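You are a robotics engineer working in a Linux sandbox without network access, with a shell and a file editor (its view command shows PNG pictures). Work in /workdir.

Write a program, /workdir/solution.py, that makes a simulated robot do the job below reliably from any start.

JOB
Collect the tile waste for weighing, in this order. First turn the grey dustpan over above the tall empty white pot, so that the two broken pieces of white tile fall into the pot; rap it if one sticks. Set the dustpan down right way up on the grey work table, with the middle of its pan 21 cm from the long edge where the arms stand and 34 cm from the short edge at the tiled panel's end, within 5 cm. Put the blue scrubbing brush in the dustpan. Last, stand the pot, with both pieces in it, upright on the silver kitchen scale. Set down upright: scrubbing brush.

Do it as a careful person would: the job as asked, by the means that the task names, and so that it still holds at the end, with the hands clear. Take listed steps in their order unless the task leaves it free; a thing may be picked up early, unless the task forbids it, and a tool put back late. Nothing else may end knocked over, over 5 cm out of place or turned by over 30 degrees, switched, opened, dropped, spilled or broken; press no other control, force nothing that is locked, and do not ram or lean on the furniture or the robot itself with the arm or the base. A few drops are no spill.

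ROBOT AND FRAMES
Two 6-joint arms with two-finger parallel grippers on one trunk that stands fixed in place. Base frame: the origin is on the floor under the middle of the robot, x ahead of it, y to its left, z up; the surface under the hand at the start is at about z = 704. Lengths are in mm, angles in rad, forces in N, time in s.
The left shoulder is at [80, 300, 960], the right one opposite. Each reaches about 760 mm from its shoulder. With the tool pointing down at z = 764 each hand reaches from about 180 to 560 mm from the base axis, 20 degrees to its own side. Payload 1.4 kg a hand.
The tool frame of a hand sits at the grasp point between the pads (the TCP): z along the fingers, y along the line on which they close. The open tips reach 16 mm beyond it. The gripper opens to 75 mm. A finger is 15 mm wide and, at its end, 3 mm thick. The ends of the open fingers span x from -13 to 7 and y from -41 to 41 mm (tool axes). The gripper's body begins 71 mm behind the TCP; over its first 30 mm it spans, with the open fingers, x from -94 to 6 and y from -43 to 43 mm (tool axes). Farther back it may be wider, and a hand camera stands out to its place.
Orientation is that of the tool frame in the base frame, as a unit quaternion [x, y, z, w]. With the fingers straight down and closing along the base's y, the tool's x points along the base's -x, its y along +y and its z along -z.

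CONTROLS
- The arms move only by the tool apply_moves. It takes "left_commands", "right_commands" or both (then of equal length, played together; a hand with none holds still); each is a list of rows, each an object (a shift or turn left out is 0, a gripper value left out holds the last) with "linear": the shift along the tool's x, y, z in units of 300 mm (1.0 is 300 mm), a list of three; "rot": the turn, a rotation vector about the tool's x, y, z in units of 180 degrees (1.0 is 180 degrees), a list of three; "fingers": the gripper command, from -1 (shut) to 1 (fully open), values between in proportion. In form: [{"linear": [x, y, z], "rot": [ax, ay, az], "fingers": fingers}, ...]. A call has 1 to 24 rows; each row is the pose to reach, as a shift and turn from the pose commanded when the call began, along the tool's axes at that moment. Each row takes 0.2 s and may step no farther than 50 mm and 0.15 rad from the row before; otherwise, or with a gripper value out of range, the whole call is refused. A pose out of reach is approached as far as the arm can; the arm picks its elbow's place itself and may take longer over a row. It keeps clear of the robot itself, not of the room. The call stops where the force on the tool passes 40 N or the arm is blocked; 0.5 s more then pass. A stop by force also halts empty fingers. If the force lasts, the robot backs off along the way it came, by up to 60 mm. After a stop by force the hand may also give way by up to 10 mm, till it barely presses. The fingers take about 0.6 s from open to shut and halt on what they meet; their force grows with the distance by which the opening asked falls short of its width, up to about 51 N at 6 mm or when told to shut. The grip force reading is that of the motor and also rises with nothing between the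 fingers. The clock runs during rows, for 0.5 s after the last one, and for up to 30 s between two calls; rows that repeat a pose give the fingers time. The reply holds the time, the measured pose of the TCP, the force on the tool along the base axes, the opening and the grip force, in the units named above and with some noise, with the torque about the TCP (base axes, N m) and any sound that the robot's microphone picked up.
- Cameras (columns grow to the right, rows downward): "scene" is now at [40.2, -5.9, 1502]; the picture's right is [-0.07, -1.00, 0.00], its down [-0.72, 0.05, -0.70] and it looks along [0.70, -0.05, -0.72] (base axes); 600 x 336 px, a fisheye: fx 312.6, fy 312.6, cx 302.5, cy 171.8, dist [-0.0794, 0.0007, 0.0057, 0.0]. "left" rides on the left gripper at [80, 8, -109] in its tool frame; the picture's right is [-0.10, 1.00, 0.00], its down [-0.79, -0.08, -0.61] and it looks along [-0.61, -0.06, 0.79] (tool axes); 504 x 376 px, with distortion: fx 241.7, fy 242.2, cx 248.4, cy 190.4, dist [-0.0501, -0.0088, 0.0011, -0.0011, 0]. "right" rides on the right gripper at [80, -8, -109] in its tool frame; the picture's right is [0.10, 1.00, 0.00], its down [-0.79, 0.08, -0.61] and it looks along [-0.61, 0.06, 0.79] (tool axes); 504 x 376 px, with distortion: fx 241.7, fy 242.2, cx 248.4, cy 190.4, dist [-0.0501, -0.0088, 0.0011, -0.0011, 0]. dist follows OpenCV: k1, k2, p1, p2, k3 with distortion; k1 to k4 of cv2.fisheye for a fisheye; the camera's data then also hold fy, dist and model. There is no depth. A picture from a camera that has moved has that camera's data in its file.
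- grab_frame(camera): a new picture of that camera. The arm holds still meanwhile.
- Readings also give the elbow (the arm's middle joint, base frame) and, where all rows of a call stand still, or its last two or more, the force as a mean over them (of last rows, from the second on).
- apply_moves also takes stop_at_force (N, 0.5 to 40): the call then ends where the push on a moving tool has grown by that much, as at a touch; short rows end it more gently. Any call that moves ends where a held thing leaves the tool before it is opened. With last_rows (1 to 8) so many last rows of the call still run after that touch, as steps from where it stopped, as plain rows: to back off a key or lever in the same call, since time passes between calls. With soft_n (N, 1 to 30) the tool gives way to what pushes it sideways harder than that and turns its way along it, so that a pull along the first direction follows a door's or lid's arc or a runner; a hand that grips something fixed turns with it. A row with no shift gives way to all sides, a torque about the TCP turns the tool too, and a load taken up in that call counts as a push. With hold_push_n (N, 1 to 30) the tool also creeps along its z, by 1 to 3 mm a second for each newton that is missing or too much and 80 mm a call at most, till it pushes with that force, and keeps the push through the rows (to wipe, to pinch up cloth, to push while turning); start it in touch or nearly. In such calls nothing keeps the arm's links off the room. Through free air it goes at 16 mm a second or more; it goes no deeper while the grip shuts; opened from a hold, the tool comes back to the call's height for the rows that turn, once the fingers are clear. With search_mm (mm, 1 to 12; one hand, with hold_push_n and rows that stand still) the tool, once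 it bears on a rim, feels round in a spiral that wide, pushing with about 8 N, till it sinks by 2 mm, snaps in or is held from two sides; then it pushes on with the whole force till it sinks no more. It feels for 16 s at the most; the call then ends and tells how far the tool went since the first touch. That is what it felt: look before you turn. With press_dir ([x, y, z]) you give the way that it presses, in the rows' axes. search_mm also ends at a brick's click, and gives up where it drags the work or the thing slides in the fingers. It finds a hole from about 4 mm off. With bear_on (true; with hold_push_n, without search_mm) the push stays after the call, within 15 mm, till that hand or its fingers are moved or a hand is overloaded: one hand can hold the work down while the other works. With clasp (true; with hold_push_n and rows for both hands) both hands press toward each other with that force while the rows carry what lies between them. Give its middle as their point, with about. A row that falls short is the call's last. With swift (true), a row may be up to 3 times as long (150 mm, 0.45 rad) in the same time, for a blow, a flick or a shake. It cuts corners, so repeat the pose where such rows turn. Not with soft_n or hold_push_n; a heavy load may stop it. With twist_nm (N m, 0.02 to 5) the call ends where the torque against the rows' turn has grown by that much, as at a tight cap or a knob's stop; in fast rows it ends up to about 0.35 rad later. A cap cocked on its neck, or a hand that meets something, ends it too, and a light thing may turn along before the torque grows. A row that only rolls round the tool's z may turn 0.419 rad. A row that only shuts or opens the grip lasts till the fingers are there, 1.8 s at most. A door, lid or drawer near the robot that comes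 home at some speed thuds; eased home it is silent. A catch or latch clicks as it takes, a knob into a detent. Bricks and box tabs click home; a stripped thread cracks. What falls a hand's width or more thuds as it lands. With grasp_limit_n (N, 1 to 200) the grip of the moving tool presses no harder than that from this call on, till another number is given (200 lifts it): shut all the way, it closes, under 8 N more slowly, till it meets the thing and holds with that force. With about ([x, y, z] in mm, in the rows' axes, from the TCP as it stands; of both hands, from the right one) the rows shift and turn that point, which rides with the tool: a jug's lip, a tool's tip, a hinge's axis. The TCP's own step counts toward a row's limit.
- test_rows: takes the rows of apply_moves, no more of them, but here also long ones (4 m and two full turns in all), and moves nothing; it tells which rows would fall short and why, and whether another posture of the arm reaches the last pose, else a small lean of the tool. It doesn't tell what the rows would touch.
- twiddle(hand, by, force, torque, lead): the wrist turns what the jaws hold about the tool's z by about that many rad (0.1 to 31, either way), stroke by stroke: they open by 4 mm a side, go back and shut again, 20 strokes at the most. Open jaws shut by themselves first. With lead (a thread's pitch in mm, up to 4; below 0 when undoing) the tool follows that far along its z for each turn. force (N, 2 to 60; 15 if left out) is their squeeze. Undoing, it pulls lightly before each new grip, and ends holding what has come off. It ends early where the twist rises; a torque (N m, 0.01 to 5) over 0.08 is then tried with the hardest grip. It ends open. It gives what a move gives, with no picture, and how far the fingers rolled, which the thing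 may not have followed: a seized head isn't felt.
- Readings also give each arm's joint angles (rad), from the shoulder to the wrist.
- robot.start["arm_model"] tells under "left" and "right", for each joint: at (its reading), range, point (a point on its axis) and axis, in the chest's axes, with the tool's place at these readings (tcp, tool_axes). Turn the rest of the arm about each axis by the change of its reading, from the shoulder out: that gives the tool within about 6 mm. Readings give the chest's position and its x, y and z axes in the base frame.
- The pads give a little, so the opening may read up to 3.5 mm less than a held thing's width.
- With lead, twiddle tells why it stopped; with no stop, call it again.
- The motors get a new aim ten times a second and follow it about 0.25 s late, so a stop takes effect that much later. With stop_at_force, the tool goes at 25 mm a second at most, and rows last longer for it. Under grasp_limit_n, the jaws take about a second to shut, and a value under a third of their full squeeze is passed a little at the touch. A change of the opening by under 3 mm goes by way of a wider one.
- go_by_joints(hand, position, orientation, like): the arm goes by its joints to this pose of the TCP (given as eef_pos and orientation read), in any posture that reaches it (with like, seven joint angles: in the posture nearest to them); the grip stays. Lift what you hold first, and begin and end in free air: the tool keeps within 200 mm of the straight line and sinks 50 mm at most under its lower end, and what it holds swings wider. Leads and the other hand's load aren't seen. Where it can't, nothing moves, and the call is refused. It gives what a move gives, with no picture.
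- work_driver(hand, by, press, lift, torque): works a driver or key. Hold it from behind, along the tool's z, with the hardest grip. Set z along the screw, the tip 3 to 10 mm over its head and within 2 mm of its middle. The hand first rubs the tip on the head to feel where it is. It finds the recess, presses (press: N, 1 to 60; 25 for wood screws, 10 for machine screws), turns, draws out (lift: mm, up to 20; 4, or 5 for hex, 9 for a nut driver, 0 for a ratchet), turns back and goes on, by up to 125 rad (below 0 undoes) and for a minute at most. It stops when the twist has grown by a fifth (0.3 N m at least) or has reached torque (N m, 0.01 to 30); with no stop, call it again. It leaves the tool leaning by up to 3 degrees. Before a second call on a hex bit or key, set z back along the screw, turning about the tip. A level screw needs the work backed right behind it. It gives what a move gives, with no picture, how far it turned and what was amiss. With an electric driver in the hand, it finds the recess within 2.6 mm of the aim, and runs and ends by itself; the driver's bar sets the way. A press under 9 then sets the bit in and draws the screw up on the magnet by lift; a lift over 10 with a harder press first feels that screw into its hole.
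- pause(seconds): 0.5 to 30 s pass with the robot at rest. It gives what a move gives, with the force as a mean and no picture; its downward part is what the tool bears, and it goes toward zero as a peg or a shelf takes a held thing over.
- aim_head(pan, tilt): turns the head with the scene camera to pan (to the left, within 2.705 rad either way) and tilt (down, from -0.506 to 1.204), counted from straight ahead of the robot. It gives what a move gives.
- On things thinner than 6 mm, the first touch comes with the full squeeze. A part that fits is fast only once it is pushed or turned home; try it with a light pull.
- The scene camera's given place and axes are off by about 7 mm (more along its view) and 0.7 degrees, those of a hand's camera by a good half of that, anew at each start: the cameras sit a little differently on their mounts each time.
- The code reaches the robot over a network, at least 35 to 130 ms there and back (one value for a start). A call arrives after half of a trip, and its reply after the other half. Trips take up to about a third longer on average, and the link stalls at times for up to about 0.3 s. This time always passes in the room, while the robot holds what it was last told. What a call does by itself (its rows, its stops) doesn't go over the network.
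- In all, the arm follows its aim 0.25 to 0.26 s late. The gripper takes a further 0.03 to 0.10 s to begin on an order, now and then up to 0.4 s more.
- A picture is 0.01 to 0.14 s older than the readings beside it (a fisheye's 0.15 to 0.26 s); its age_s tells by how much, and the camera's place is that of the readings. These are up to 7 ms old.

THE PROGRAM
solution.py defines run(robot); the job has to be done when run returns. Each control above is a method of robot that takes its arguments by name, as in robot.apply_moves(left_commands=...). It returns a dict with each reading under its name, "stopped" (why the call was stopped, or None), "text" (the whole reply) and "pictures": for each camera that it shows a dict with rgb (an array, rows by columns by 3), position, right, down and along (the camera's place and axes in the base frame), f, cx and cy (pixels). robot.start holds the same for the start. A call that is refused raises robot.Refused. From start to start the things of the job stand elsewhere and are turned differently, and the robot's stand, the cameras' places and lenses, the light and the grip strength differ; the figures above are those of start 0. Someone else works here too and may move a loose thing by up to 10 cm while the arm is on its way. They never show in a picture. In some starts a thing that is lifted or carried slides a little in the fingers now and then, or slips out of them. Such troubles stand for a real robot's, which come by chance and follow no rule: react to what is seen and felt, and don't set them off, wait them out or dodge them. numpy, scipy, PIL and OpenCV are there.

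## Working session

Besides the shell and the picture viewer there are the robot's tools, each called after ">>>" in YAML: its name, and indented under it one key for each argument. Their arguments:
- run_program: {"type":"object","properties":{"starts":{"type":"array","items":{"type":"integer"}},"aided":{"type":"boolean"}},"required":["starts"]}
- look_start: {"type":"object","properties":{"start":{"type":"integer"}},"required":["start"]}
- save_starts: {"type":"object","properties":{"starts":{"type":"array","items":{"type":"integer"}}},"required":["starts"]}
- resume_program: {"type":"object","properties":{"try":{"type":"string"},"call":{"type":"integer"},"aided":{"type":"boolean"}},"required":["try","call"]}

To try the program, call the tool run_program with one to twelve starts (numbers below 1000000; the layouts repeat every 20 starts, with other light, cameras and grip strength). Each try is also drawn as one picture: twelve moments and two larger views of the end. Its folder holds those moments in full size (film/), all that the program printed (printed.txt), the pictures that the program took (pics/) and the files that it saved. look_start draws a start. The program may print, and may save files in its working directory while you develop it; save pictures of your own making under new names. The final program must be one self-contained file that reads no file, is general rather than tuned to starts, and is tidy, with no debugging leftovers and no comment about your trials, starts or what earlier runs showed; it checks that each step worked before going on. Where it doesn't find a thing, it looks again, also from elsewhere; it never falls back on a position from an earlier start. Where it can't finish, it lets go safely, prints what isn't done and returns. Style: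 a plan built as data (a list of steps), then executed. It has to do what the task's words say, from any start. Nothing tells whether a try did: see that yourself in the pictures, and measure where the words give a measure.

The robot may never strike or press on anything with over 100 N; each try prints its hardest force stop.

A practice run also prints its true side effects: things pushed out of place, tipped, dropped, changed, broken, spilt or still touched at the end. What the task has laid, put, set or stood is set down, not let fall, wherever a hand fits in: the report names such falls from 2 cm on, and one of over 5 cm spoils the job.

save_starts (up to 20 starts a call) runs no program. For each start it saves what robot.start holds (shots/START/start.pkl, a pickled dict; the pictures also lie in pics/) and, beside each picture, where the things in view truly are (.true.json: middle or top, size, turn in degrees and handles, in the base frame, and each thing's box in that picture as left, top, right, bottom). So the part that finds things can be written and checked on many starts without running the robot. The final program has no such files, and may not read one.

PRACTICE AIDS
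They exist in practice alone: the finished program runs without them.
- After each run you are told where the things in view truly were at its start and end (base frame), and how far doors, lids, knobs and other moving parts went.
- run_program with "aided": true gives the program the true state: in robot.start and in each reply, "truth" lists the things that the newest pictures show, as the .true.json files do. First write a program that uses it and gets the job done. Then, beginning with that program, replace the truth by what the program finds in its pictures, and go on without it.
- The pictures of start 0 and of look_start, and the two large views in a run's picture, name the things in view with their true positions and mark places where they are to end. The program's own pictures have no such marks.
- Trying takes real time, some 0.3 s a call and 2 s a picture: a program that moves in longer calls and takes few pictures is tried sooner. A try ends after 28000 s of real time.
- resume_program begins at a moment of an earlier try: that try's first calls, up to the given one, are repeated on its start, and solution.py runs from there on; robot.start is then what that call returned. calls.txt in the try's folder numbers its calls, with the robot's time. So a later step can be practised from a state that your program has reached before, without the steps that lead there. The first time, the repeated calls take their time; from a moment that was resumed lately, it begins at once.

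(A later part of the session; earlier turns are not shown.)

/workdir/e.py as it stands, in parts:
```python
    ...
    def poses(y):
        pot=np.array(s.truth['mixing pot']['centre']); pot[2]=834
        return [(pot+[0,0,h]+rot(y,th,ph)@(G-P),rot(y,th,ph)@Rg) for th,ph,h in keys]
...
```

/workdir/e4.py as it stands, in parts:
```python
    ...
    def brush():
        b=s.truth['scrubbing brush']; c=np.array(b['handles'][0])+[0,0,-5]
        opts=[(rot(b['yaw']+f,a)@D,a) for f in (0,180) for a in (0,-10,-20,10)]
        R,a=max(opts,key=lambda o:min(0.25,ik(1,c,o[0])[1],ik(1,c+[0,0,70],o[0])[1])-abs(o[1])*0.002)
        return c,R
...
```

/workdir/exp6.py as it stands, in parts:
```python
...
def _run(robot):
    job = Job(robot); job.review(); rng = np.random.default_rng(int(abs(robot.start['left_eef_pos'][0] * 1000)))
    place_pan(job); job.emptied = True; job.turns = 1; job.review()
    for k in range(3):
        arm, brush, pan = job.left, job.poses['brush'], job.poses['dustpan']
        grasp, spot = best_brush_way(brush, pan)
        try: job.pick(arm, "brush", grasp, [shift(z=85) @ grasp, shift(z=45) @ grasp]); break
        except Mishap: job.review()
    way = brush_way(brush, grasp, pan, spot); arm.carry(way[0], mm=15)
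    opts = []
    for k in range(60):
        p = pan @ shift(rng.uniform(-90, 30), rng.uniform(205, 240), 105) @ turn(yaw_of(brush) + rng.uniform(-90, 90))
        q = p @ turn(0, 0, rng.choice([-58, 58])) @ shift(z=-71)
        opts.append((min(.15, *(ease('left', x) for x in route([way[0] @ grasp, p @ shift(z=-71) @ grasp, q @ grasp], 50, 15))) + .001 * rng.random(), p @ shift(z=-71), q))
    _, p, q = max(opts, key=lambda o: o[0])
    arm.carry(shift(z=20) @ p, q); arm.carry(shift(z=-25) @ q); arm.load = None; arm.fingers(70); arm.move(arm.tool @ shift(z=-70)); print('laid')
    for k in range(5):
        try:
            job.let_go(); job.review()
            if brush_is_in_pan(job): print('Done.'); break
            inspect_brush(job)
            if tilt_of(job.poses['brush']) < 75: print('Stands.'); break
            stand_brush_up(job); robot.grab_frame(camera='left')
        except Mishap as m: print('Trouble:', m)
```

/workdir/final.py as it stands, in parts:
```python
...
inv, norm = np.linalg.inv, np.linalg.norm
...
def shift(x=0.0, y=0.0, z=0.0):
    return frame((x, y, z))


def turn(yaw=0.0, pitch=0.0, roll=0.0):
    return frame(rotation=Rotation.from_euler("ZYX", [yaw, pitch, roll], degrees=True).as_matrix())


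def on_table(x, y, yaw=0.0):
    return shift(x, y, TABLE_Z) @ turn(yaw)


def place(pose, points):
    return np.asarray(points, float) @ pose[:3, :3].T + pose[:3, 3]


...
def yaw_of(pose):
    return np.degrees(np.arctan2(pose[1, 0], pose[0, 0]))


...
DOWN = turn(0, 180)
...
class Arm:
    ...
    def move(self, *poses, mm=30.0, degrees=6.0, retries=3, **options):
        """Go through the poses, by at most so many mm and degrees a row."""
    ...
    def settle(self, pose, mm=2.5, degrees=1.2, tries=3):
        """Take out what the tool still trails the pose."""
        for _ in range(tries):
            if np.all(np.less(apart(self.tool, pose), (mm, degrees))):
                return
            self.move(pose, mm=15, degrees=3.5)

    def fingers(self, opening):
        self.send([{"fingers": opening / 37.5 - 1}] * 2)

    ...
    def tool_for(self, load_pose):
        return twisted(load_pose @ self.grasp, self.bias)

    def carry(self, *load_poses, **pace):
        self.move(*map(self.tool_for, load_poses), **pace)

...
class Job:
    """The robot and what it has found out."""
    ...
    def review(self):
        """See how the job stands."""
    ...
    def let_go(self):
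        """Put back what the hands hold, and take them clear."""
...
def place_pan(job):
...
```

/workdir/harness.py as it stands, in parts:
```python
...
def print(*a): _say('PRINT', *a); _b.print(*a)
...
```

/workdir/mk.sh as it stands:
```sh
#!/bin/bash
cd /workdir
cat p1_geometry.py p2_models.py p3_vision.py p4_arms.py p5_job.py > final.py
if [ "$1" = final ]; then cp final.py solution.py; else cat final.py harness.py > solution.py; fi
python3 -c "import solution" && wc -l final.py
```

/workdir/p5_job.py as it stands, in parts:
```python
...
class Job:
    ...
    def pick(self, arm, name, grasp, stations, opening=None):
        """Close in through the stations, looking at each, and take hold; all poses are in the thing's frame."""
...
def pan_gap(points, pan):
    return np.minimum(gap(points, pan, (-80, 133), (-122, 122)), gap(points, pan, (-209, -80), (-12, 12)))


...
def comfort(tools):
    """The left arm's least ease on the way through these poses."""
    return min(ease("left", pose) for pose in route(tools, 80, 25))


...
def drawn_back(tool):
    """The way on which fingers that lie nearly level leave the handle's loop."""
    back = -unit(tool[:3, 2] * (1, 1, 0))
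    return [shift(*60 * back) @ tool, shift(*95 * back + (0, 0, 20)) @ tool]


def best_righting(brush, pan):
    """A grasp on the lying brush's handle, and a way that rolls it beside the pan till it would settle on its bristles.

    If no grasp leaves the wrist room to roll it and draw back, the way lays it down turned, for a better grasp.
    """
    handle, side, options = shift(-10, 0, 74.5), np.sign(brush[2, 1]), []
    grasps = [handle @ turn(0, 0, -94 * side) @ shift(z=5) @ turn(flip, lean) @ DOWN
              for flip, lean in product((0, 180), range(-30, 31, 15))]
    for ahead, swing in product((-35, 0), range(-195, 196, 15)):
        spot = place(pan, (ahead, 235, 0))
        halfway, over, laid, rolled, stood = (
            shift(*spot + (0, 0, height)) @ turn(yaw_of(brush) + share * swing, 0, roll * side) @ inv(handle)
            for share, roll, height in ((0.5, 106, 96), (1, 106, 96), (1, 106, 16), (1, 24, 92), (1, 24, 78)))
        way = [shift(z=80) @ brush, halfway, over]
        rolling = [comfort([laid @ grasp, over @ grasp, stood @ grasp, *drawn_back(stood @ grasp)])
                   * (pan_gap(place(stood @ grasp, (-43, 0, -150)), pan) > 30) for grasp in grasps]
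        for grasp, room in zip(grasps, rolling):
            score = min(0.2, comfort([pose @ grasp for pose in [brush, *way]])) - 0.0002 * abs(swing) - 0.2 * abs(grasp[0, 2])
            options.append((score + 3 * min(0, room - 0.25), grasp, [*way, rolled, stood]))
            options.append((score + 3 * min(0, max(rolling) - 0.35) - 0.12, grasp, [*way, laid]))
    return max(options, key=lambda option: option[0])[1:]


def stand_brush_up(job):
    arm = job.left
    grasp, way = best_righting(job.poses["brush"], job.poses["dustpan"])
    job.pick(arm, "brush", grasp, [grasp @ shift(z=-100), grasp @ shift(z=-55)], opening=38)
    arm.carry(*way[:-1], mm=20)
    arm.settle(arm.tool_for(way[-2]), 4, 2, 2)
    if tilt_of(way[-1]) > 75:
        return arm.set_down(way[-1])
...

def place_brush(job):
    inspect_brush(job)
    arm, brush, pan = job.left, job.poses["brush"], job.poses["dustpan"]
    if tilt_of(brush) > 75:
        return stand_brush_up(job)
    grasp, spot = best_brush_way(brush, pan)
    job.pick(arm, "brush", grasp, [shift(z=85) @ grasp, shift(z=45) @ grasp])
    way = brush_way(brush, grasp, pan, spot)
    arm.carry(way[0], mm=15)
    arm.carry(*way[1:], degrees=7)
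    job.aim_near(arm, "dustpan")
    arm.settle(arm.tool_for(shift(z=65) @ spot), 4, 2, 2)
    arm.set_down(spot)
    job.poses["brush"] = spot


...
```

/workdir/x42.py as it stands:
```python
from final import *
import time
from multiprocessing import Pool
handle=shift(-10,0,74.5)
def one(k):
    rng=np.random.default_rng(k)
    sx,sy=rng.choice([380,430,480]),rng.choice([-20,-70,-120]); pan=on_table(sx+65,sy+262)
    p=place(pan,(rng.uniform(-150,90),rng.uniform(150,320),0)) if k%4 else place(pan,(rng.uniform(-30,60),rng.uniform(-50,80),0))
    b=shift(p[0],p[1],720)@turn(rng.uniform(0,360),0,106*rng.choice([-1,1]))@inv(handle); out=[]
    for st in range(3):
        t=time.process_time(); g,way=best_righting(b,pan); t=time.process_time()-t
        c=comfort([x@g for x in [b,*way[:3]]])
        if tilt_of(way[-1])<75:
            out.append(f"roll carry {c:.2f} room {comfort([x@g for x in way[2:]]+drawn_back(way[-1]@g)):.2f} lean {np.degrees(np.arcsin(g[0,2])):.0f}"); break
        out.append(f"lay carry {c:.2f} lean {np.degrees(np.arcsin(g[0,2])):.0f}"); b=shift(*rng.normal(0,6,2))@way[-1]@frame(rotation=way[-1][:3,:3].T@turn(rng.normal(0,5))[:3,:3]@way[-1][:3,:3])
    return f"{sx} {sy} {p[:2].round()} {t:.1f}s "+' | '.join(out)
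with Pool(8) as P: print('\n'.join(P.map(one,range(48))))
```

```bash
cd /workdir && python3 - <<'EOF'
def rep(f,old,new):
    s=open(f).read(); assert s.count(old)==1,(f,old,s.count(old)); open(f,'w').write(s.replace(old,new))
rep('p5_job.py','''                   * (pan_gap(place(stood @ grasp, (-43, 0, -150)), pan) > 30) for grasp in grasps]
        for grasp, room in zip(grasps, rolling):
            score = min(0.2, comfort([pose @ grasp for pose in [brush, *way]])) - 0.0002 * abs(swing) - 0.2 * abs(grasp[0, 2])
            options.append((score + 3 * min(0, room - 0.25), grasp, [*way, rolled, stood]))
            options.append((score + 3 * min(0, max(rolling) - 0.35) - 0.12, grasp, [*way, laid]))
''','''                   - 0.12 * (pan_gap(place(stood @ grasp, (-43, 0, -150)), pan) < 20) for grasp in grasps]
        for grasp, room in zip(grasps, rolling):
            score = min(0, comfort([pose @ grasp for pose in [brush, *way]]) - 0.18) - 0.0001 * abs(swing) - 0.08 * abs(grasp[0, 2])
            options.append((score + min(0, room - 0.25), grasp, [*way, rolled, stood]))
            options.append((score + 0.4 * min(0, max(rolling) - 0.35) - 0.07, grasp, [*way, laid]))
''')
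EOF
./mk.sh && sed -i 's/Pool(8)/Pool(2)/' x42.py && time python3 x42.py
```

```text
1135 final.py
480 -70 [539. 147.] 5.1s roll carry 0.41 room 0.41 lean 15
430 -70 [573. 367.] 5.3s roll carry 0.62 room 0.38 lean 30
480 -20 [467. 530.] 4.8s roll carry 1.06 room 0.39 lean 30
480 -20 [452. 528.] 4.7s roll carry 0.41 room 0.32 lean -15
480 -120 [561. 219.] 5.0s roll carry 0.51 room 0.48 lean 15
480 -120 [589. 380.] 4.4s roll carry -0.56 room 0.50 lean -15
430 -70 [427. 405.] 4.7s roll carry 0.37 room 0.32 lean -0
480 -70 [610. 474.] 4.9s roll carry 0.34 room 0.47 lean 30
480 -20 [604. 233.] 5.1s roll carry 0.37 room 0.32 lean 15
430 -120 [414. 395.] 5.1s roll carry 0.41 room 0.32 lean 0
480 -120 [445. 433.] 4.7s roll carry 0.48 room 0.47 lean 15
380 -20 [415. 494.] 5.3s roll carry 0.61 room 0.39 lean 15
430 -20 [550. 217.] 4.9s lay carry 0.15 lean 30 | roll carry 0.19 room 0.25 lean 0
480 -120 [600. 430.] 5.0s roll carry 0.21 room 0.31 lean -15
380 -120 [382. 411.] 5.0s roll carry 0.28 room 0.34 lean -0
480 -120 [591. 351.] 4.6s roll carry 0.24 room 0.45 lean 15
430 -70 [504. 154.] 5.1s roll carry 0.35 room 0.31 lean -0
480 -120 [434. 387.] 4.9s roll carry 0.72 room 0.30 lean -15
480 -70 [567. 390.] 4.7s roll carry 0.73 room 0.33 lean 30
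430 -70 [567. 389.] 4.9s roll carry 0.42 room 0.44 lean 15
480 -20 [557. 208.] 4.9s roll carry 0.24 room 0.30 lean -15
380 -120 [440. 413.] 4.7s roll carry 0.50 room 0.35 lean 0
480 -70 [443. 357.] 4.5s roll carry 0.41 room 0.41 lean -15
380 -120 [449. 314.] 5.1s roll carry 0.49 room 0.21 lean 0
430 -20 [501. 267.] 5.5s roll carry 0.30 room 0.27 lean -0
430 -20 [345. 429.] 5.1s roll carry 0.25 room 0.25 lean -0
480 -70 [451. 353.] 4.9s roll carry 0.37 room 0.37 lean -15
380 -120 [370. 313.] 5.2s roll carry 0.57 room 0.32 lean -0
430 -120 [545. 192.] 5.1s roll carry 0.66 room 0.35 lean 15
480 -20 [517. 480.] 4.3s roll carry 0.07 room 0.43 lean 30
380 -20 [398. 408.] 5.2s roll carry 0.37 room 0.28 lean -0
430 -120 [361. 406.] 5.2s roll carry 0.43 room 0.31 lean -0
480 -20 [567. 241.] 4.6s roll carry 0.17 room 0.50 lean -30
480 -70 [531. 496.] 4.7s lay carry 0.17 lean 30 | roll carry 0.39 room 0.25 lean 30
380 -20 [504. 433.] 5.1s roll carry 0.46 room 0.30 lean -15
380 -70 [405. 501.] 5.0s roll carry 0.38 room 0.35 lean 0
430 -20 [501. 308.] 4.9s roll carry 0.50 room 0.44 lean -15
380 -120 [454. 304.] 5.0s roll carry 0.38 room 0.29 lean -0
380 -70 [355. 464.] 4.9s roll carry 0.53 room 0.32 lean -0
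480 -70 [524. 365.] 4.8s roll carry 0.20 room 0.48 lean -30
430 -120 [527. 214.] 4.7s roll carry 0.33 room 0.24 lean 0
430 -120 [529. 313.] 4.8s roll carry 0.20 room 0.38 lean 15
380 -120 [400. 438.] 5.0s roll carry 0.49 room 0.30 lean -0
430 -70 [356. 345.] 5.1s roll carry 0.28 room 0.28 lean 0
480 -20 [538. 245.] 4.8s roll carry 0.51 room 0.30 lean 15
480 -70 [522. 472.] 4.9s roll carry 0.52 room 0.31 lean 15
430 -120 [364. 338.] 4.8s roll carry 0.40 room 0.31 lean -0
380 -120 [476. 371.] 4.5s roll carry 0.40 room 0.34 lean 0
real	2m12.266s
user	4m6.142s
sys	0m0.209s
```

```bash
cd /workdir && python3 - <<'EOF'
s=open('p5_job.py').read()
i=s.index('def best_righting'); j=s.index('def place_brush')
new='''def best_righting(brush, pan):
    """The grasp on the lying brush's handle and the way to roll it upright beside the pan that leave the wrist most room."""
    handle, side, options = shift(-10, 0, 74.5), np.sign(brush[2, 1]), []
    for flip, lean, ahead, swing in product((0, 180), range(-30, 31, 15), (-35, 0), range(-195, 196, 15)):
        grasp = handle @ turn(0, 0, -94 * side) @ shift(z=5) @ turn(flip, lean) @ DOWN
        way = [shift(z=80) @ brush]
        for share, roll, height in ((0.5, 106, 96), (1, 106, 96), (1, 24, 92), (1, 24, 78)):
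            spot = shift(*place(pan, (ahead, 235, height)))
            way.append(spot @ turn(yaw_of(brush) + share * swing, 0, roll * side) @ inv(handle))
        tools = [pose @ grasp for pose in [brush, *way]]
        room = min(0.18, comfort(tools[:4])) + 2 * min(0.28, comfort(tools[3:] + drawn_back(tools[-1])))
        over_pan = pan_gap(place(tools[-1], (-43, 0, -150)), pan) < 20
        options.append((room - 0.08 * over_pan - 0.0015 * abs(lean) - 0.0001 * abs(swing), grasp, way))
    return max(options, key=lambda option: option[0])[1:]


def stand_brush_up(job):
    """Take the lying brush by its handle and roll it till it settles on its bristles."""
    arm = job.left
    grasp, way = best_righting(job.poses["brush"], job.poses["dustpan"])
    job.pick(arm, "brush", grasp, [grasp @ shift(z=-100), grasp @ shift(z=-55)], opening=38)
    arm.carry(*way[:-1], mm=20)
    arm.settle(arm.tool_for(way[-2]), 4, 2, 2)
    arm.carry(way[-1], mm=8)
    arm.load = None
    arm.fingers(44)
    arm.move(*drawn_back(arm.tool), mm=15)


'''
open('p5_job.py','w').write(s[:i]+new+s[j:])
EOF
./mk.sh && python3 - <<'EOF'
from final import *
pan=on_table(515,197,-1)
for b in (shift(554,477,745)@turn(168.7,2.9,102.4),shift(560,477,741)@turn(-19.4,-5.2,-105.4)):
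    g,way=best_righting(b,pan); z=(way[-1]@g)[:3,2]
    print(comfort([x@g for x in [b,*way[:3]]]),comfort([x@g for x in way[2:]]+drawn_back(way[-1]@g)),np.degrees(np.arcsin(g[0,2])),np.degrees(np.arctan2(z[1],z[0])))
EOF
grep -n "" runs/049_start257/calls.txt | sed -n '128,150p' | cut -c1-120; cat exp7.py
```

```text
1127 final.py
0.07076359977934885 0.3610848320017619 -30.000000000000004 47.13329603385901
-0.0698678099433016 0.39584617321068283 30.000000000000004 54.03329603385903
128:128 198.0 s apply_moves
129:129 201.2 s apply_moves
130:130 201.2 s grab_frame
131:131 211.2 s grab_frame
132:132 213.6 s apply_moves
133:133 215.9 s apply_moves
134:134 216.0 s grab_frame
135:135 222.3 s apply_moves
136:136 224.7 s apply_moves
137:137 225.4 s apply_moves
138:138 225.5 s grab_frame
139:139 226.8 s apply_moves
140:140 227.6 s apply_moves
141:141 227.6 s grab_frame
142:142 228.9 s apply_moves
143:143 229.0 s grab_frame
144:144 230.2 s apply_moves
145:145 231.0 s apply_moves
146:146 231.8 s apply_moves
147:147 231.8 s grab_frame
148:148 233.7 s apply_moves
149:149 235.4 s apply_moves
150:150 236.6 s apply_moves

def _run(robot):
    R = dict(robot.start); arm = Arm(robot, 'left', R)
    def pics():
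        for c in ('left',): robot.grab_frame(camera=c)
    pics(); arm.fingers(44); pics()
    back = -unit(arm.tool[:3, 2] * (1, 1, 0))
    for k in range(4):
        arm.move(shift(*25 * back) @ arm.tool, mm=15); pics()
```

```bash
cd /workdir && cat > exp8.py <<'EOF'

# practice only: resume after the pour
_i2 = Job.__init__
def _i3(s, *a): _i2(s, *a); s.turns = 1; s.emptied = True
Job.__init__ = _i3
EOF
cat final.py harness.py exp8.py > solution.py; sed -n '149,153p' runs/049_start257/calls.txt
```

```text
149 235.4 s apply_moves
150 236.6 s apply_moves
151 239.6 s apply_moves
152 239.6 s grab_frame
153 247.8 s grab_frame
```

>>> resume_program:
  try: "049_start257"
  call: 151
  aided: true

```text
start 257: the program ran to its end; ended at 337 s after 59 calls; force stops 0; side effects: none; picture: runs/050_start257/film.png
truly, at the start (base frame, mm): dustpan middle [492.0, 136.0, 736.0], turned 0.0 degrees; mixing pot middle [488.0, -117.0, 769.0], turned 79.0 degrees; broken tile piece middle [600.0, 93.0, 714.0], turned -90.0 degrees; broken tile piece middle [512.0, 101.0, 711.0], turned -90.0 degrees; work table front strip top [430.0, -70.0, 704.0], turned -90.0 degrees; scrubbing brush middle [492.0, 430.0, 746.0], turned 168.0 degrees; dustpan top [530.0, 136.0, 709.0], turned 0.0 degrees; kitchen scale pan top [448.0, -334.0, 722.0], turned -90.0 degrees; kitchen scale middle [430.0, -334.0, 713.0], turned -90.0 degrees; kitchen scale tare button middle [344.0, -389.0, 723.0], slid to -0.0 (shut 0.0, open 2.0); rubber mallet middle [650.0, -244.0, 733.0], turned -87.0 degrees; tiling sponge middle [680.0, 425.0, 727.0]; notched spreader middle [650.0, -624.0, 739.0], turned -86.0 degrees
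truly, at the end (base frame, mm): dustpan middle [450.0, 221.0, 736.0], turned -6.0 degrees; mixing pot middle [457.0, -340.0, 787.0], turned 36.0 degrees; broken tile piece middle [545.0, 133.0, 714.0], turned -96.0 degrees; broken tile piece middle [466.0, 133.0, 711.0], turned -92.0 degrees; work table front strip top [430.0, -70.0, 704.0], turned -90.0 degrees; scrubbing brush middle [496.0, 219.0, 754.0], turned -97.0 degrees; dustpan top [488.0, 217.0, 709.0], turned -6.0 degrees; lifter lever middle [409.0, -740.0, 766.0], turned to 48.0 degrees (shut 48.0, open 0.0); suction lifter middle [430.0, -740.0, 760.0], turned -90.0 degrees; kitchen scale middle [430.0, -334.0, 713.0], turned -90.0 degrees
truly, parts that move: kitchen scale tare button slides from 0 (shut) to 2 (open) mm: -0 at the start, -0 to -0 on the way, -0 at the end; lifter lever turns from 48 (shut) to 0 (open) degrees: 48 at the start, 48 to 48 on the way, 48 at the end
Done.
```

```bash
cd /workdir && python3 - <<'EOF'
s=open('exp6.py').read()
s=s.replace("    place_pan(job); job.emptied","    for k in range(4):\n        try: place_pan(job); break\n        except Mishap: job.let_go(); job.review()\n    job.emptied")
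s=s.replace("rng.uniform(-90, 30), rng.uniform(205, 240)","rng.uniform(-100, 50), rng.uniform(205, 250)")
open('exp6.py','w').write(s)
EOF
cat final.py harness.py exp6.py > solution.py; python3 -c "import solution"
```

```text
(no output)
```

>>> run_program:
  starts: [262,263,264,268,274,277,278,281]
  aided: true

```text
start 262: the program ran to its end; ended at 160 s after 75 calls; force stops 0; side effects: none; picture: runs/051_start262/film.png
truly, at the start (base frame, mm): dustpan middle [442.0, 148.0, 736.0], turned 0.0 degrees; mixing pot middle [438.0, -151.0, 769.0], turned 176.0 degrees; broken tile piece middle [550.0, 105.0, 714.0], turned -90.0 degrees; broken tile piece middle [462.0, 113.0, 711.0], turned -90.0 degrees; work table front strip top [380.0, -70.0, 704.0], turned -90.0 degrees; scrubbing brush middle [320.0, 444.0, 746.0], turned -31.0 degrees; dustpan top [480.0, 148.0, 709.0], turned 0.0 degrees; kitchen scale pan top [398.0, -322.0, 722.0], turned -90.0 degrees; kitchen scale middle [380.0, -322.0, 713.0], turned -90.0 degrees; kitchen scale tare button middle [294.0, -377.0, 723.0], slid to -0.0 (shut 0.0, open 2.0); rubber mallet middle [600.0, -232.0, 733.0], turned -87.0 degrees; tiling sponge middle [630.0, 425.0, 727.0]; notched spreader middle [600.0, -624.0, 739.0], turned -86.0 degrees
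truly, at the end (base frame, mm): dustpan middle [415.0, 192.0, 736.0], turned 0.0 degrees; mixing pot middle [438.0, -151.0, 769.0], turned 176.0 degrees; broken tile piece middle [522.0, 149.0, 714.0], turned -90.0 degrees; broken tile piece middle [435.0, 157.0, 711.0], turned -91.0 degrees; work table front strip top [380.0, -70.0, 704.0], turned -90.0 degrees; scrubbing brush middle [385.0, 444.0, 746.0], turned 48.0 degrees; dustpan top [453.0, 192.0, 709.0], turned 0.0 degrees; kitchen scale pan top [398.0, -322.0, 722.0], turned -90.0 degrees; tiling sponge middle [630.0, 425.0, 727.0]; lifter lever middle [359.0, -740.0, 766.0], turned to 48.0 degrees (shut 48.0, open 0.0); suction lifter middle [380.0, -740.0, 760.0], turned -90.0 degrees; kitchen scale middle [380.0, -322.0, 713.0], turned -90.0 degrees; grout float middle [380.0, -920.0, 739.0], turned -98.0 degrees; notched spreader middle [600.0, -624.0, 739.0], turned -86.0 degrees
truly, parts that move: kitchen scale tare button slides from 0 (shut) to 2 (open) mm: -0 at the start, -0 to -0 on the way, -0 at the end; lifter lever turns from 48 (shut) to 0 (open) degrees: 48 at the start, 48 to 48 on the way, 48 at the end
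laid
Stands.

start 263: the program ran to its end; ended at 195 s after 98 calls; force stops 0; side effects: none; picture: runs/051_start263/film.png
truly, at the start (base frame, mm): dustpan middle [542.0, 15.0, 736.0], turned 0.0 degrees; mixing pot middle [500.0, -222.0, 769.0], turned 32.0 degrees; broken tile piece middle [650.0, -28.0, 714.0], turned -90.0 degrees; broken tile piece middle [562.0, -20.0, 711.0], turned -90.0 degrees; work table front strip top [480.0, -120.0, 704.0], turned -90.0 degrees; scrubbing brush middle [478.0, 392.0, 746.0], turned -26.0 degrees; dustpan top [580.0, 15.0, 709.0], turned 0.0 degrees; kitchen scale pan top [498.0, -455.0, 722.0], turned -90.0 degrees; kitchen scale middle [480.0, -455.0, 713.0], turned -90.0 degrees; kitchen scale tare button middle [394.0, -510.0, 723.0], slid to -0.0 (shut 0.0, open 2.0); rubber mallet middle [700.0, -365.0, 733.0], turned -87.0 degrees; tiling sponge middle [730.0, 375.0, 727.0]
truly, at the end (base frame, mm): dustpan middle [517.0, 145.0, 736.0], turned 0.0 degrees; mixing pot middle [500.0, -222.0, 769.0], turned 32.0 degrees; broken tile piece middle [625.0, 102.0, 714.0], turned -90.0 degrees; broken tile piece middle [538.0, 110.0, 711.0], turned -90.0 degrees; work table front strip top [480.0, -120.0, 704.0], turned -90.0 degrees; scrubbing brush middle [527.0, 350.0, 746.0], turned -23.0 degrees; dustpan top [555.0, 145.0, 709.0], turned 0.0 degrees; kitchen scale pan top [498.0, -455.0, 722.0], turned -90.0 degrees; tiling sponge middle [730.0, 375.0, 727.0]; kitchen scale tare button middle [394.0, -510.0, 723.0], slid to -0.0 (shut 0.0, open 2.0); kitchen scale middle [480.0, -455.0, 713.0], turned -90.0 degrees; lifter lever middle [459.0, -790.0, 766.0], turned to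 48.0 degrees (shut 48.0, open 0.0); suction lifter middle [480.0, -790.0, 760.0], turned -90.0 degrees
truly, parts that move: kitchen scale tare button slides from 0 (shut) to 2 (open) mm: -0 at the start, -0 to -0 on the way, -0 at the end; lifter lever turns from 48 (shut) to 0 (open) degrees: 48 at the start, 48 to 48 on the way, 48 at the end
laid
Trouble: the brush is not where it was
Stands.

start 264: the program ran to its end; ended at 152 s after 75 calls; force stops 0; side effects: brush was dropped, not set down; scrubbing brush was let fall 6 cm into its place; picture: runs/051_start264/film.png
truly, at the start (base frame, mm): dustpan middle [476.0, 150.0, 736.0], turned 0.0 degrees; mixing pot middle [442.0, -82.0, 769.0], turned 146.0 degrees; broken tile piece middle [584.0, 107.0, 714.0], turned -90.0 degrees; broken tile piece middle [496.0, 115.0, 711.0], turned -90.0 degrees; work table front strip top [380.0, -20.0, 704.0], turned -90.0 degrees; scrubbing brush middle [354.0, 495.0, 746.0], turned 179.0 degrees; dustpan top [514.0, 150.0, 709.0], turned 0.0 degrees; kitchen scale pan top [432.0, -320.0, 722.0], turned -90.0 degrees; kitchen scale middle [414.0, -320.0, 713.0], turned -90.0 degrees; kitchen scale tare button middle [328.0, -375.0, 723.0], slid to -0.0 (shut 0.0, open 2.0); rubber mallet middle [634.0, -230.0, 733.0], turned -87.0 degrees; tiling sponge middle [630.0, 475.0, 727.0]; notched spreader middle [600.0, -574.0, 739.0], turned -86.0 degrees; lifter lever middle [359.0, -690.0, 766.0], turned to 48.0 degrees (shut 48.0, open 0.0); suction lifter middle [380.0, -690.0, 760.0], turned -90.0 degrees
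truly, at the end (base frame, mm): dustpan middle [421.0, 243.0, 736.0], turned 0.0 degrees; mixing pot middle [442.0, -82.0, 769.0], turned 146.0 degrees; broken tile piece middle [529.0, 201.0, 714.0], turned -90.0 degrees; broken tile piece middle [442.0, 208.0, 711.0], turned -90.0 degrees; work table front strip top [380.0, -20.0, 704.0], turned -90.0 degrees; scrubbing brush middle [313.0, 528.0, 746.0], turned -88.0 degrees; dustpan top [459.0, 243.0, 709.0], turned 0.0 degrees; kitchen scale pan top [432.0, -320.0, 722.0], turned -90.0 degrees; lifter lever middle [359.0, -690.0, 766.0], turned to 48.0 degrees (shut 48.0, open 0.0); suction lifter middle [380.0, -690.0, 760.0], turned -90.0 degrees; tiling sponge middle [630.0, 475.0, 727.0]; grout float middle [380.0, -870.0, 739.0], turned -98.0 degrees; kitchen scale middle [414.0, -320.0, 713.0], turned -90.0 degrees; notched spreader middle [600.0, -574.0, 739.0], turned -86.0 degrees
truly, parts that move: kitchen scale tare button slides from 0 (shut) to 2 (open) mm: -0 at the start, -0 to -0 on the way, -0 at the end; lifter lever turns from 48 (shut) to 0 (open) degrees: 48 at the start, 48 to 48 on the way, 48 at the end
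laid
Stands.

start 268: the program ran to its end; ended at 105 s after 52 calls; force stops 0; side effects: none; picture: runs/051_start268/film.png
truly, at the start (base frame, mm): dustpan middle [507.0, 50.0, 736.0], turned 0.0 degrees; mixing pot middle [448.0, -222.0, 769.0], turned 39.0 degrees; broken tile piece middle [615.0, 7.0, 714.0], turned -90.0 degrees; broken tile piece middle [527.0, 15.0, 711.0], turned -90.0 degrees; work table front strip top [480.0, -120.0, 704.0], turned -90.0 degrees; scrubbing brush middle [554.0, 377.0, 746.0], turned 155.0 degrees; dustpan top [545.0, 50.0, 709.0], turned 0.0 degrees; kitchen scale pan top [463.0, -420.0, 722.0], turned -90.0 degrees; kitchen scale middle [445.0, -420.0, 713.0], turned -90.0 degrees; kitchen scale tare button middle [359.0, -475.0, 723.0], slid to -0.0 (shut 0.0, open 2.0); rubber mallet middle [665.0, -330.0, 733.0], turned -87.0 degrees; tiling sponge middle [730.0, 375.0, 727.0]
truly, at the end (base frame, mm): dustpan middle [515.0, 141.0, 736.0], turned -1.0 degrees; mixing pot middle [448.0, -222.0, 769.0], turned 39.0 degrees; broken tile piece middle [622.0, 97.0, 714.0], turned -91.0 degrees; broken tile piece middle [535.0, 105.0, 711.0], turned -91.0 degrees; work table front strip top [480.0, -120.0, 704.0], turned -90.0 degrees; scrubbing brush middle [477.0, 376.0, 746.0], turned 160.0 degrees; dustpan top [553.0, 141.0, 709.0], turned -1.0 degrees; kitchen scale pan top [463.0, -420.0, 722.0], turned -90.0 degrees; tiling sponge middle [730.0, 375.0, 727.0]; kitchen scale tare button middle [359.0, -475.0, 723.0], slid to -0.0 (shut 0.0, open 2.0); kitchen scale middle [445.0, -420.0, 713.0], turned -90.0 degrees; lifter lever middle [459.0, -790.0, 766.0], turned to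 48.0 degrees (shut 48.0, open 0.0); suction lifter middle [480.0, -790.0, 760.0], turned -90.0 degrees
truly, parts that move: kitchen scale tare button slides from 0 (shut) to 2 (open) mm: -0 at the start, -0 to -0 on the way, -0 at the end; lifter lever turns from 48 (shut) to 0 (open) degrees: 48 at the start, 48 to 48 on the way, 48 at the end
laid
Stands.

start 274: the program ran to its end; ended at 157 s after 83 calls; force stops 0; side effects: none; picture: runs/051_start274/film.png
truly, at the start (base frame, mm): dustpan middle [542.0, 235.0, 736.0], turned 0.0 degrees; mixing pot middle [497.0, -44.0, 769.0], turned 37.0 degrees; broken tile piece middle [650.0, 192.0, 714.0], turned -90.0 degrees; broken tile piece middle [563.0, 200.0, 711.0], turned -90.0 degrees; work table front strip top [480.0, -20.0, 704.0], turned -90.0 degrees; scrubbing brush middle [456.0, 507.0, 746.0], turned 4.0 degrees; dustpan top [580.0, 235.0, 709.0], turned 0.0 degrees; kitchen scale pan top [498.0, -235.0, 722.0], turned -90.0 degrees; kitchen scale tare button middle [394.0, -290.0, 723.0], slid to -0.0 (shut 0.0, open 2.0); kitchen scale middle [480.0, -235.0, 713.0], turned -90.0 degrees; rubber mallet middle [700.0, -145.0, 733.0], turned -87.0 degrees; tiling sponge middle [730.0, 475.0, 727.0]; lifter lever middle [459.0, -690.0, 766.0], turned to 48.0 degrees (shut 48.0, open 0.0); suction lifter middle [480.0, -690.0, 760.0], turned -90.0 degrees; notched spreader middle [700.0, -574.0, 739.0], turned -86.0 degrees
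truly, at the end (base frame, mm): dustpan middle [508.0, 173.0, 736.0], turned 14.0 degrees; mixing pot middle [497.0, -44.0, 769.0], turned 37.0 degrees; broken tile piece middle [622.0, 159.0, 714.0], turned -76.0 degrees; broken tile piece middle [535.0, 146.0, 711.0], turned -76.0 degrees; scrubbing brush middle [499.0, 426.0, 746.0], turned 1.0 degrees; dustpan top [544.0, 182.0, 709.0], turned 14.0 degrees; kitchen scale pan top [498.0, -235.0, 722.0], turned -90.0 degrees; tiling sponge middle [730.0, 475.0, 727.0]; lifter lever middle [459.0, -690.0, 766.0], turned to 48.0 degrees (shut 48.0, open 0.0); suction lifter middle [480.0, -690.0, 760.0], turned -90.0 degrees
truly, parts that move: kitchen scale tare button slides from 0 (shut) to 2 (open) mm: -0 at the start, -0 to -0 on the way, -0 at the end; lifter lever turns from 48 (shut) to 0 (open) degrees: 48 at the start, 48 to 48 on the way, 48 at the end
laid
Stands.

start 277: the program ran to its end; ended at 161 s after 83 calls; force stops 0; side effects: none; picture: runs/051_start277/film.png
truly, at the start (base frame, mm): dustpan middle [492.0, 136.0, 736.0], turned 0.0 degrees; mixing pot middle [488.0, -117.0, 769.0], turned 79.0 degrees; broken tile piece middle [600.0, 93.0, 714.0], turned -90.0 degrees; broken tile piece middle [512.0, 101.0, 711.0], turned -90.0 degrees; work table front strip top [430.0, -70.0, 704.0], turned -90.0 degrees; scrubbing brush middle [492.0, 430.0, 746.0], turned 168.0 degrees; dustpan top [530.0, 136.0, 709.0], turned 0.0 degrees; kitchen scale pan top [448.0, -334.0, 722.0], turned -90.0 degrees; kitchen scale middle [430.0, -334.0, 713.0], turned -90.0 degrees; kitchen scale tare button middle [344.0, -389.0, 723.0], slid to -0.0 (shut 0.0, open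 2.0); rubber mallet middle [650.0, -244.0, 733.0], turned -87.0 degrees; tiling sponge middle [680.0, 425.0, 727.0]; notched spreader middle [650.0, -624.0, 739.0], turned -86.0 degrees
truly, at the end (base frame, mm): dustpan middle [464.0, 193.0, 736.0], turned -1.0 degrees; mixing pot middle [488.0, -117.0, 769.0], turned 79.0 degrees; broken tile piece middle [571.0, 149.0, 714.0], turned -91.0 degrees; broken tile piece middle [484.0, 157.0, 711.0], turned -91.0 degrees; work table front strip top [430.0, -70.0, 704.0], turned -90.0 degrees; scrubbing brush middle [447.0, 450.0, 746.0], turned -148.0 degrees; dustpan top [502.0, 192.0, 709.0], turned -1.0 degrees; kitchen scale pan top [448.0, -334.0, 722.0], turned -90.0 degrees; tiling sponge middle [680.0, 425.0, 727.0]; lifter lever middle [409.0, -740.0, 766.0], turned to 48.0 degrees (shut 48.0, open 0.0); suction lifter middle [430.0, -740.0, 760.0], turned -90.0 degrees; kitchen scale middle [430.0, -334.0, 713.0], turned -90.0 degrees
truly, parts that move: kitchen scale tare button slides from 0 (shut) to 2 (open) mm: -0 at the start, -0 to -0 on the way, -0 at the end; lifter lever turns from 48 (shut) to 0 (open) degrees: 48 at the start, 48 to 48 on the way, 48 at the end
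laid
Stands.

start 278: the program ran to its end; ended at 188 s after 90 calls; force stops 0; side effects: none; picture: runs/051_start278/film.png
truly, at the start (base frame, mm): dustpan middle [442.0, 86.0, 736.0], turned 0.0 degrees; mixing pot middle [397.0, -187.0, 769.0], turned -161.0 degrees; broken tile piece middle [550.0, 43.0, 714.0], turned -90.0 degrees; broken tile piece middle [462.0, 51.0, 711.0], turned -90.0 degrees; work table front strip top [380.0, -120.0, 704.0], turned -90.0 degrees; scrubbing brush middle [455.0, 410.0, 746.0], turned 18.0 degrees; dustpan top [480.0, 86.0, 709.0], turned 0.0 degrees; kitchen scale pan top [398.0, -384.0, 722.0], turned -90.0 degrees; kitchen scale middle [380.0, -384.0, 713.0], turned -90.0 degrees; kitchen scale tare button middle [294.0, -439.0, 723.0], slid to -0.0 (shut 0.0, open 2.0); rubber mallet middle [600.0, -294.0, 733.0], turned -87.0 degrees; tiling sponge middle [630.0, 375.0, 727.0]; notched spreader middle [600.0, -674.0, 739.0], turned -86.0 degrees
truly, at the end (base frame, mm): dustpan middle [423.0, 144.0, 736.0], turned -1.0 degrees; mixing pot middle [397.0, -187.0, 769.0], turned -161.0 degrees; broken tile piece middle [530.0, 101.0, 714.0], turned -90.0 degrees; broken tile piece middle [443.0, 108.0, 711.0], turned -91.0 degrees; work table front strip top [380.0, -120.0, 704.0], turned -90.0 degrees; scrubbing brush middle [402.0, 341.0, 746.0], turned -52.0 degrees; dustpan top [461.0, 143.0, 709.0], turned -1.0 degrees; kitchen scale pan top [398.0, -384.0, 722.0], turned -90.0 degrees; tiling sponge middle [630.0, 375.0, 727.0]; lifter lever middle [359.0, -790.0, 766.0], turned to 48.0 degrees (shut 48.0, open 0.0); kitchen scale middle [380.0, -384.0, 713.0], turned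 -90.0 degrees; suction lifter middle [380.0, -790.0, 760.0], turned -90.0 degrees; notched spreader middle [600.0, -674.0, 739.0], turned -86.0 degrees
truly, parts that move: kitchen scale tare button slides from 0 (shut) to 2 (open) mm: -0 at the start, -0 to -0 on the way, -0 at the end; lifter lever turns from 48 (shut) to 0 (open) degrees: 48 at the start, 48 to 48 on the way, 48 at the end
laid
Stands.

start 281: the program ran to its end; ended at 110 s after 56 calls; force stops 0; side effects: none; picture: runs/051_start281/film.png
truly, at the start (base frame, mm): dustpan middle [542.0, 70.0, 736.0], turned 0.0 degrees; mixing pot middle [516.0, -196.0, 769.0], turned -126.0 degrees; broken tile piece middle [650.0, 27.0, 714.0], turned -90.0 degrees; broken tile piece middle [562.0, 35.0, 711.0], turned -90.0 degrees; work table front strip top [480.0, -70.0, 704.0], turned -90.0 degrees; scrubbing brush middle [520.0, 443.0, 746.0], turned 116.0 degrees; dustpan top [580.0, 70.0, 709.0], turned 0.0 degrees; kitchen scale pan top [498.0, -400.0, 722.0], turned -90.0 degrees; kitchen scale middle [480.0, -400.0, 713.0], turned -90.0 degrees; kitchen scale tare button middle [394.0, -455.0, 723.0], slid to -0.0 (shut 0.0, open 2.0); rubber mallet middle [700.0, -310.0, 733.0], turned -87.0 degrees; tiling sponge middle [730.0, 425.0, 727.0]
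truly, at the end (base frame, mm): dustpan middle [512.0, 198.0, 736.0], turned 0.0 degrees; mixing pot middle [516.0, -196.0, 769.0], turned -126.0 degrees; broken tile piece middle [619.0, 156.0, 714.0], turned -90.0 degrees; broken tile piece middle [532.0, 164.0, 711.0], turned -90.0 degrees; work table front strip top [480.0, -70.0, 704.0], turned -90.0 degrees; scrubbing brush middle [517.0, 426.0, 746.0], turned 101.0 degrees; dustpan top [550.0, 198.0, 709.0], turned 0.0 degrees; kitchen scale pan top [498.0, -400.0, 722.0], turned -90.0 degrees; tiling sponge middle [730.0, 425.0, 727.0]; kitchen scale tare button middle [394.0, -455.0, 723.0], slid to -0.0 (shut 0.0, open 2.0); lifter lever middle [459.0, -740.0, 766.0], turned to 48.0 degrees (shut 48.0, open 0.0); suction lifter middle [480.0, -740.0, 760.0], turned -90.0 degrees; kitchen scale middle [480.0, -400.0, 713.0], turned -90.0 degrees
truly, parts that move: kitchen scale tare button slides from 0 (shut) to 2 (open) mm: -0 at the start, -0 to -0 on the way, -0 at the end; lifter lever turns from 48 (shut) to 0 (open) degrees: 48 at the start, 48 to 48 on the way, 48 at the end
laid
Stands.
```

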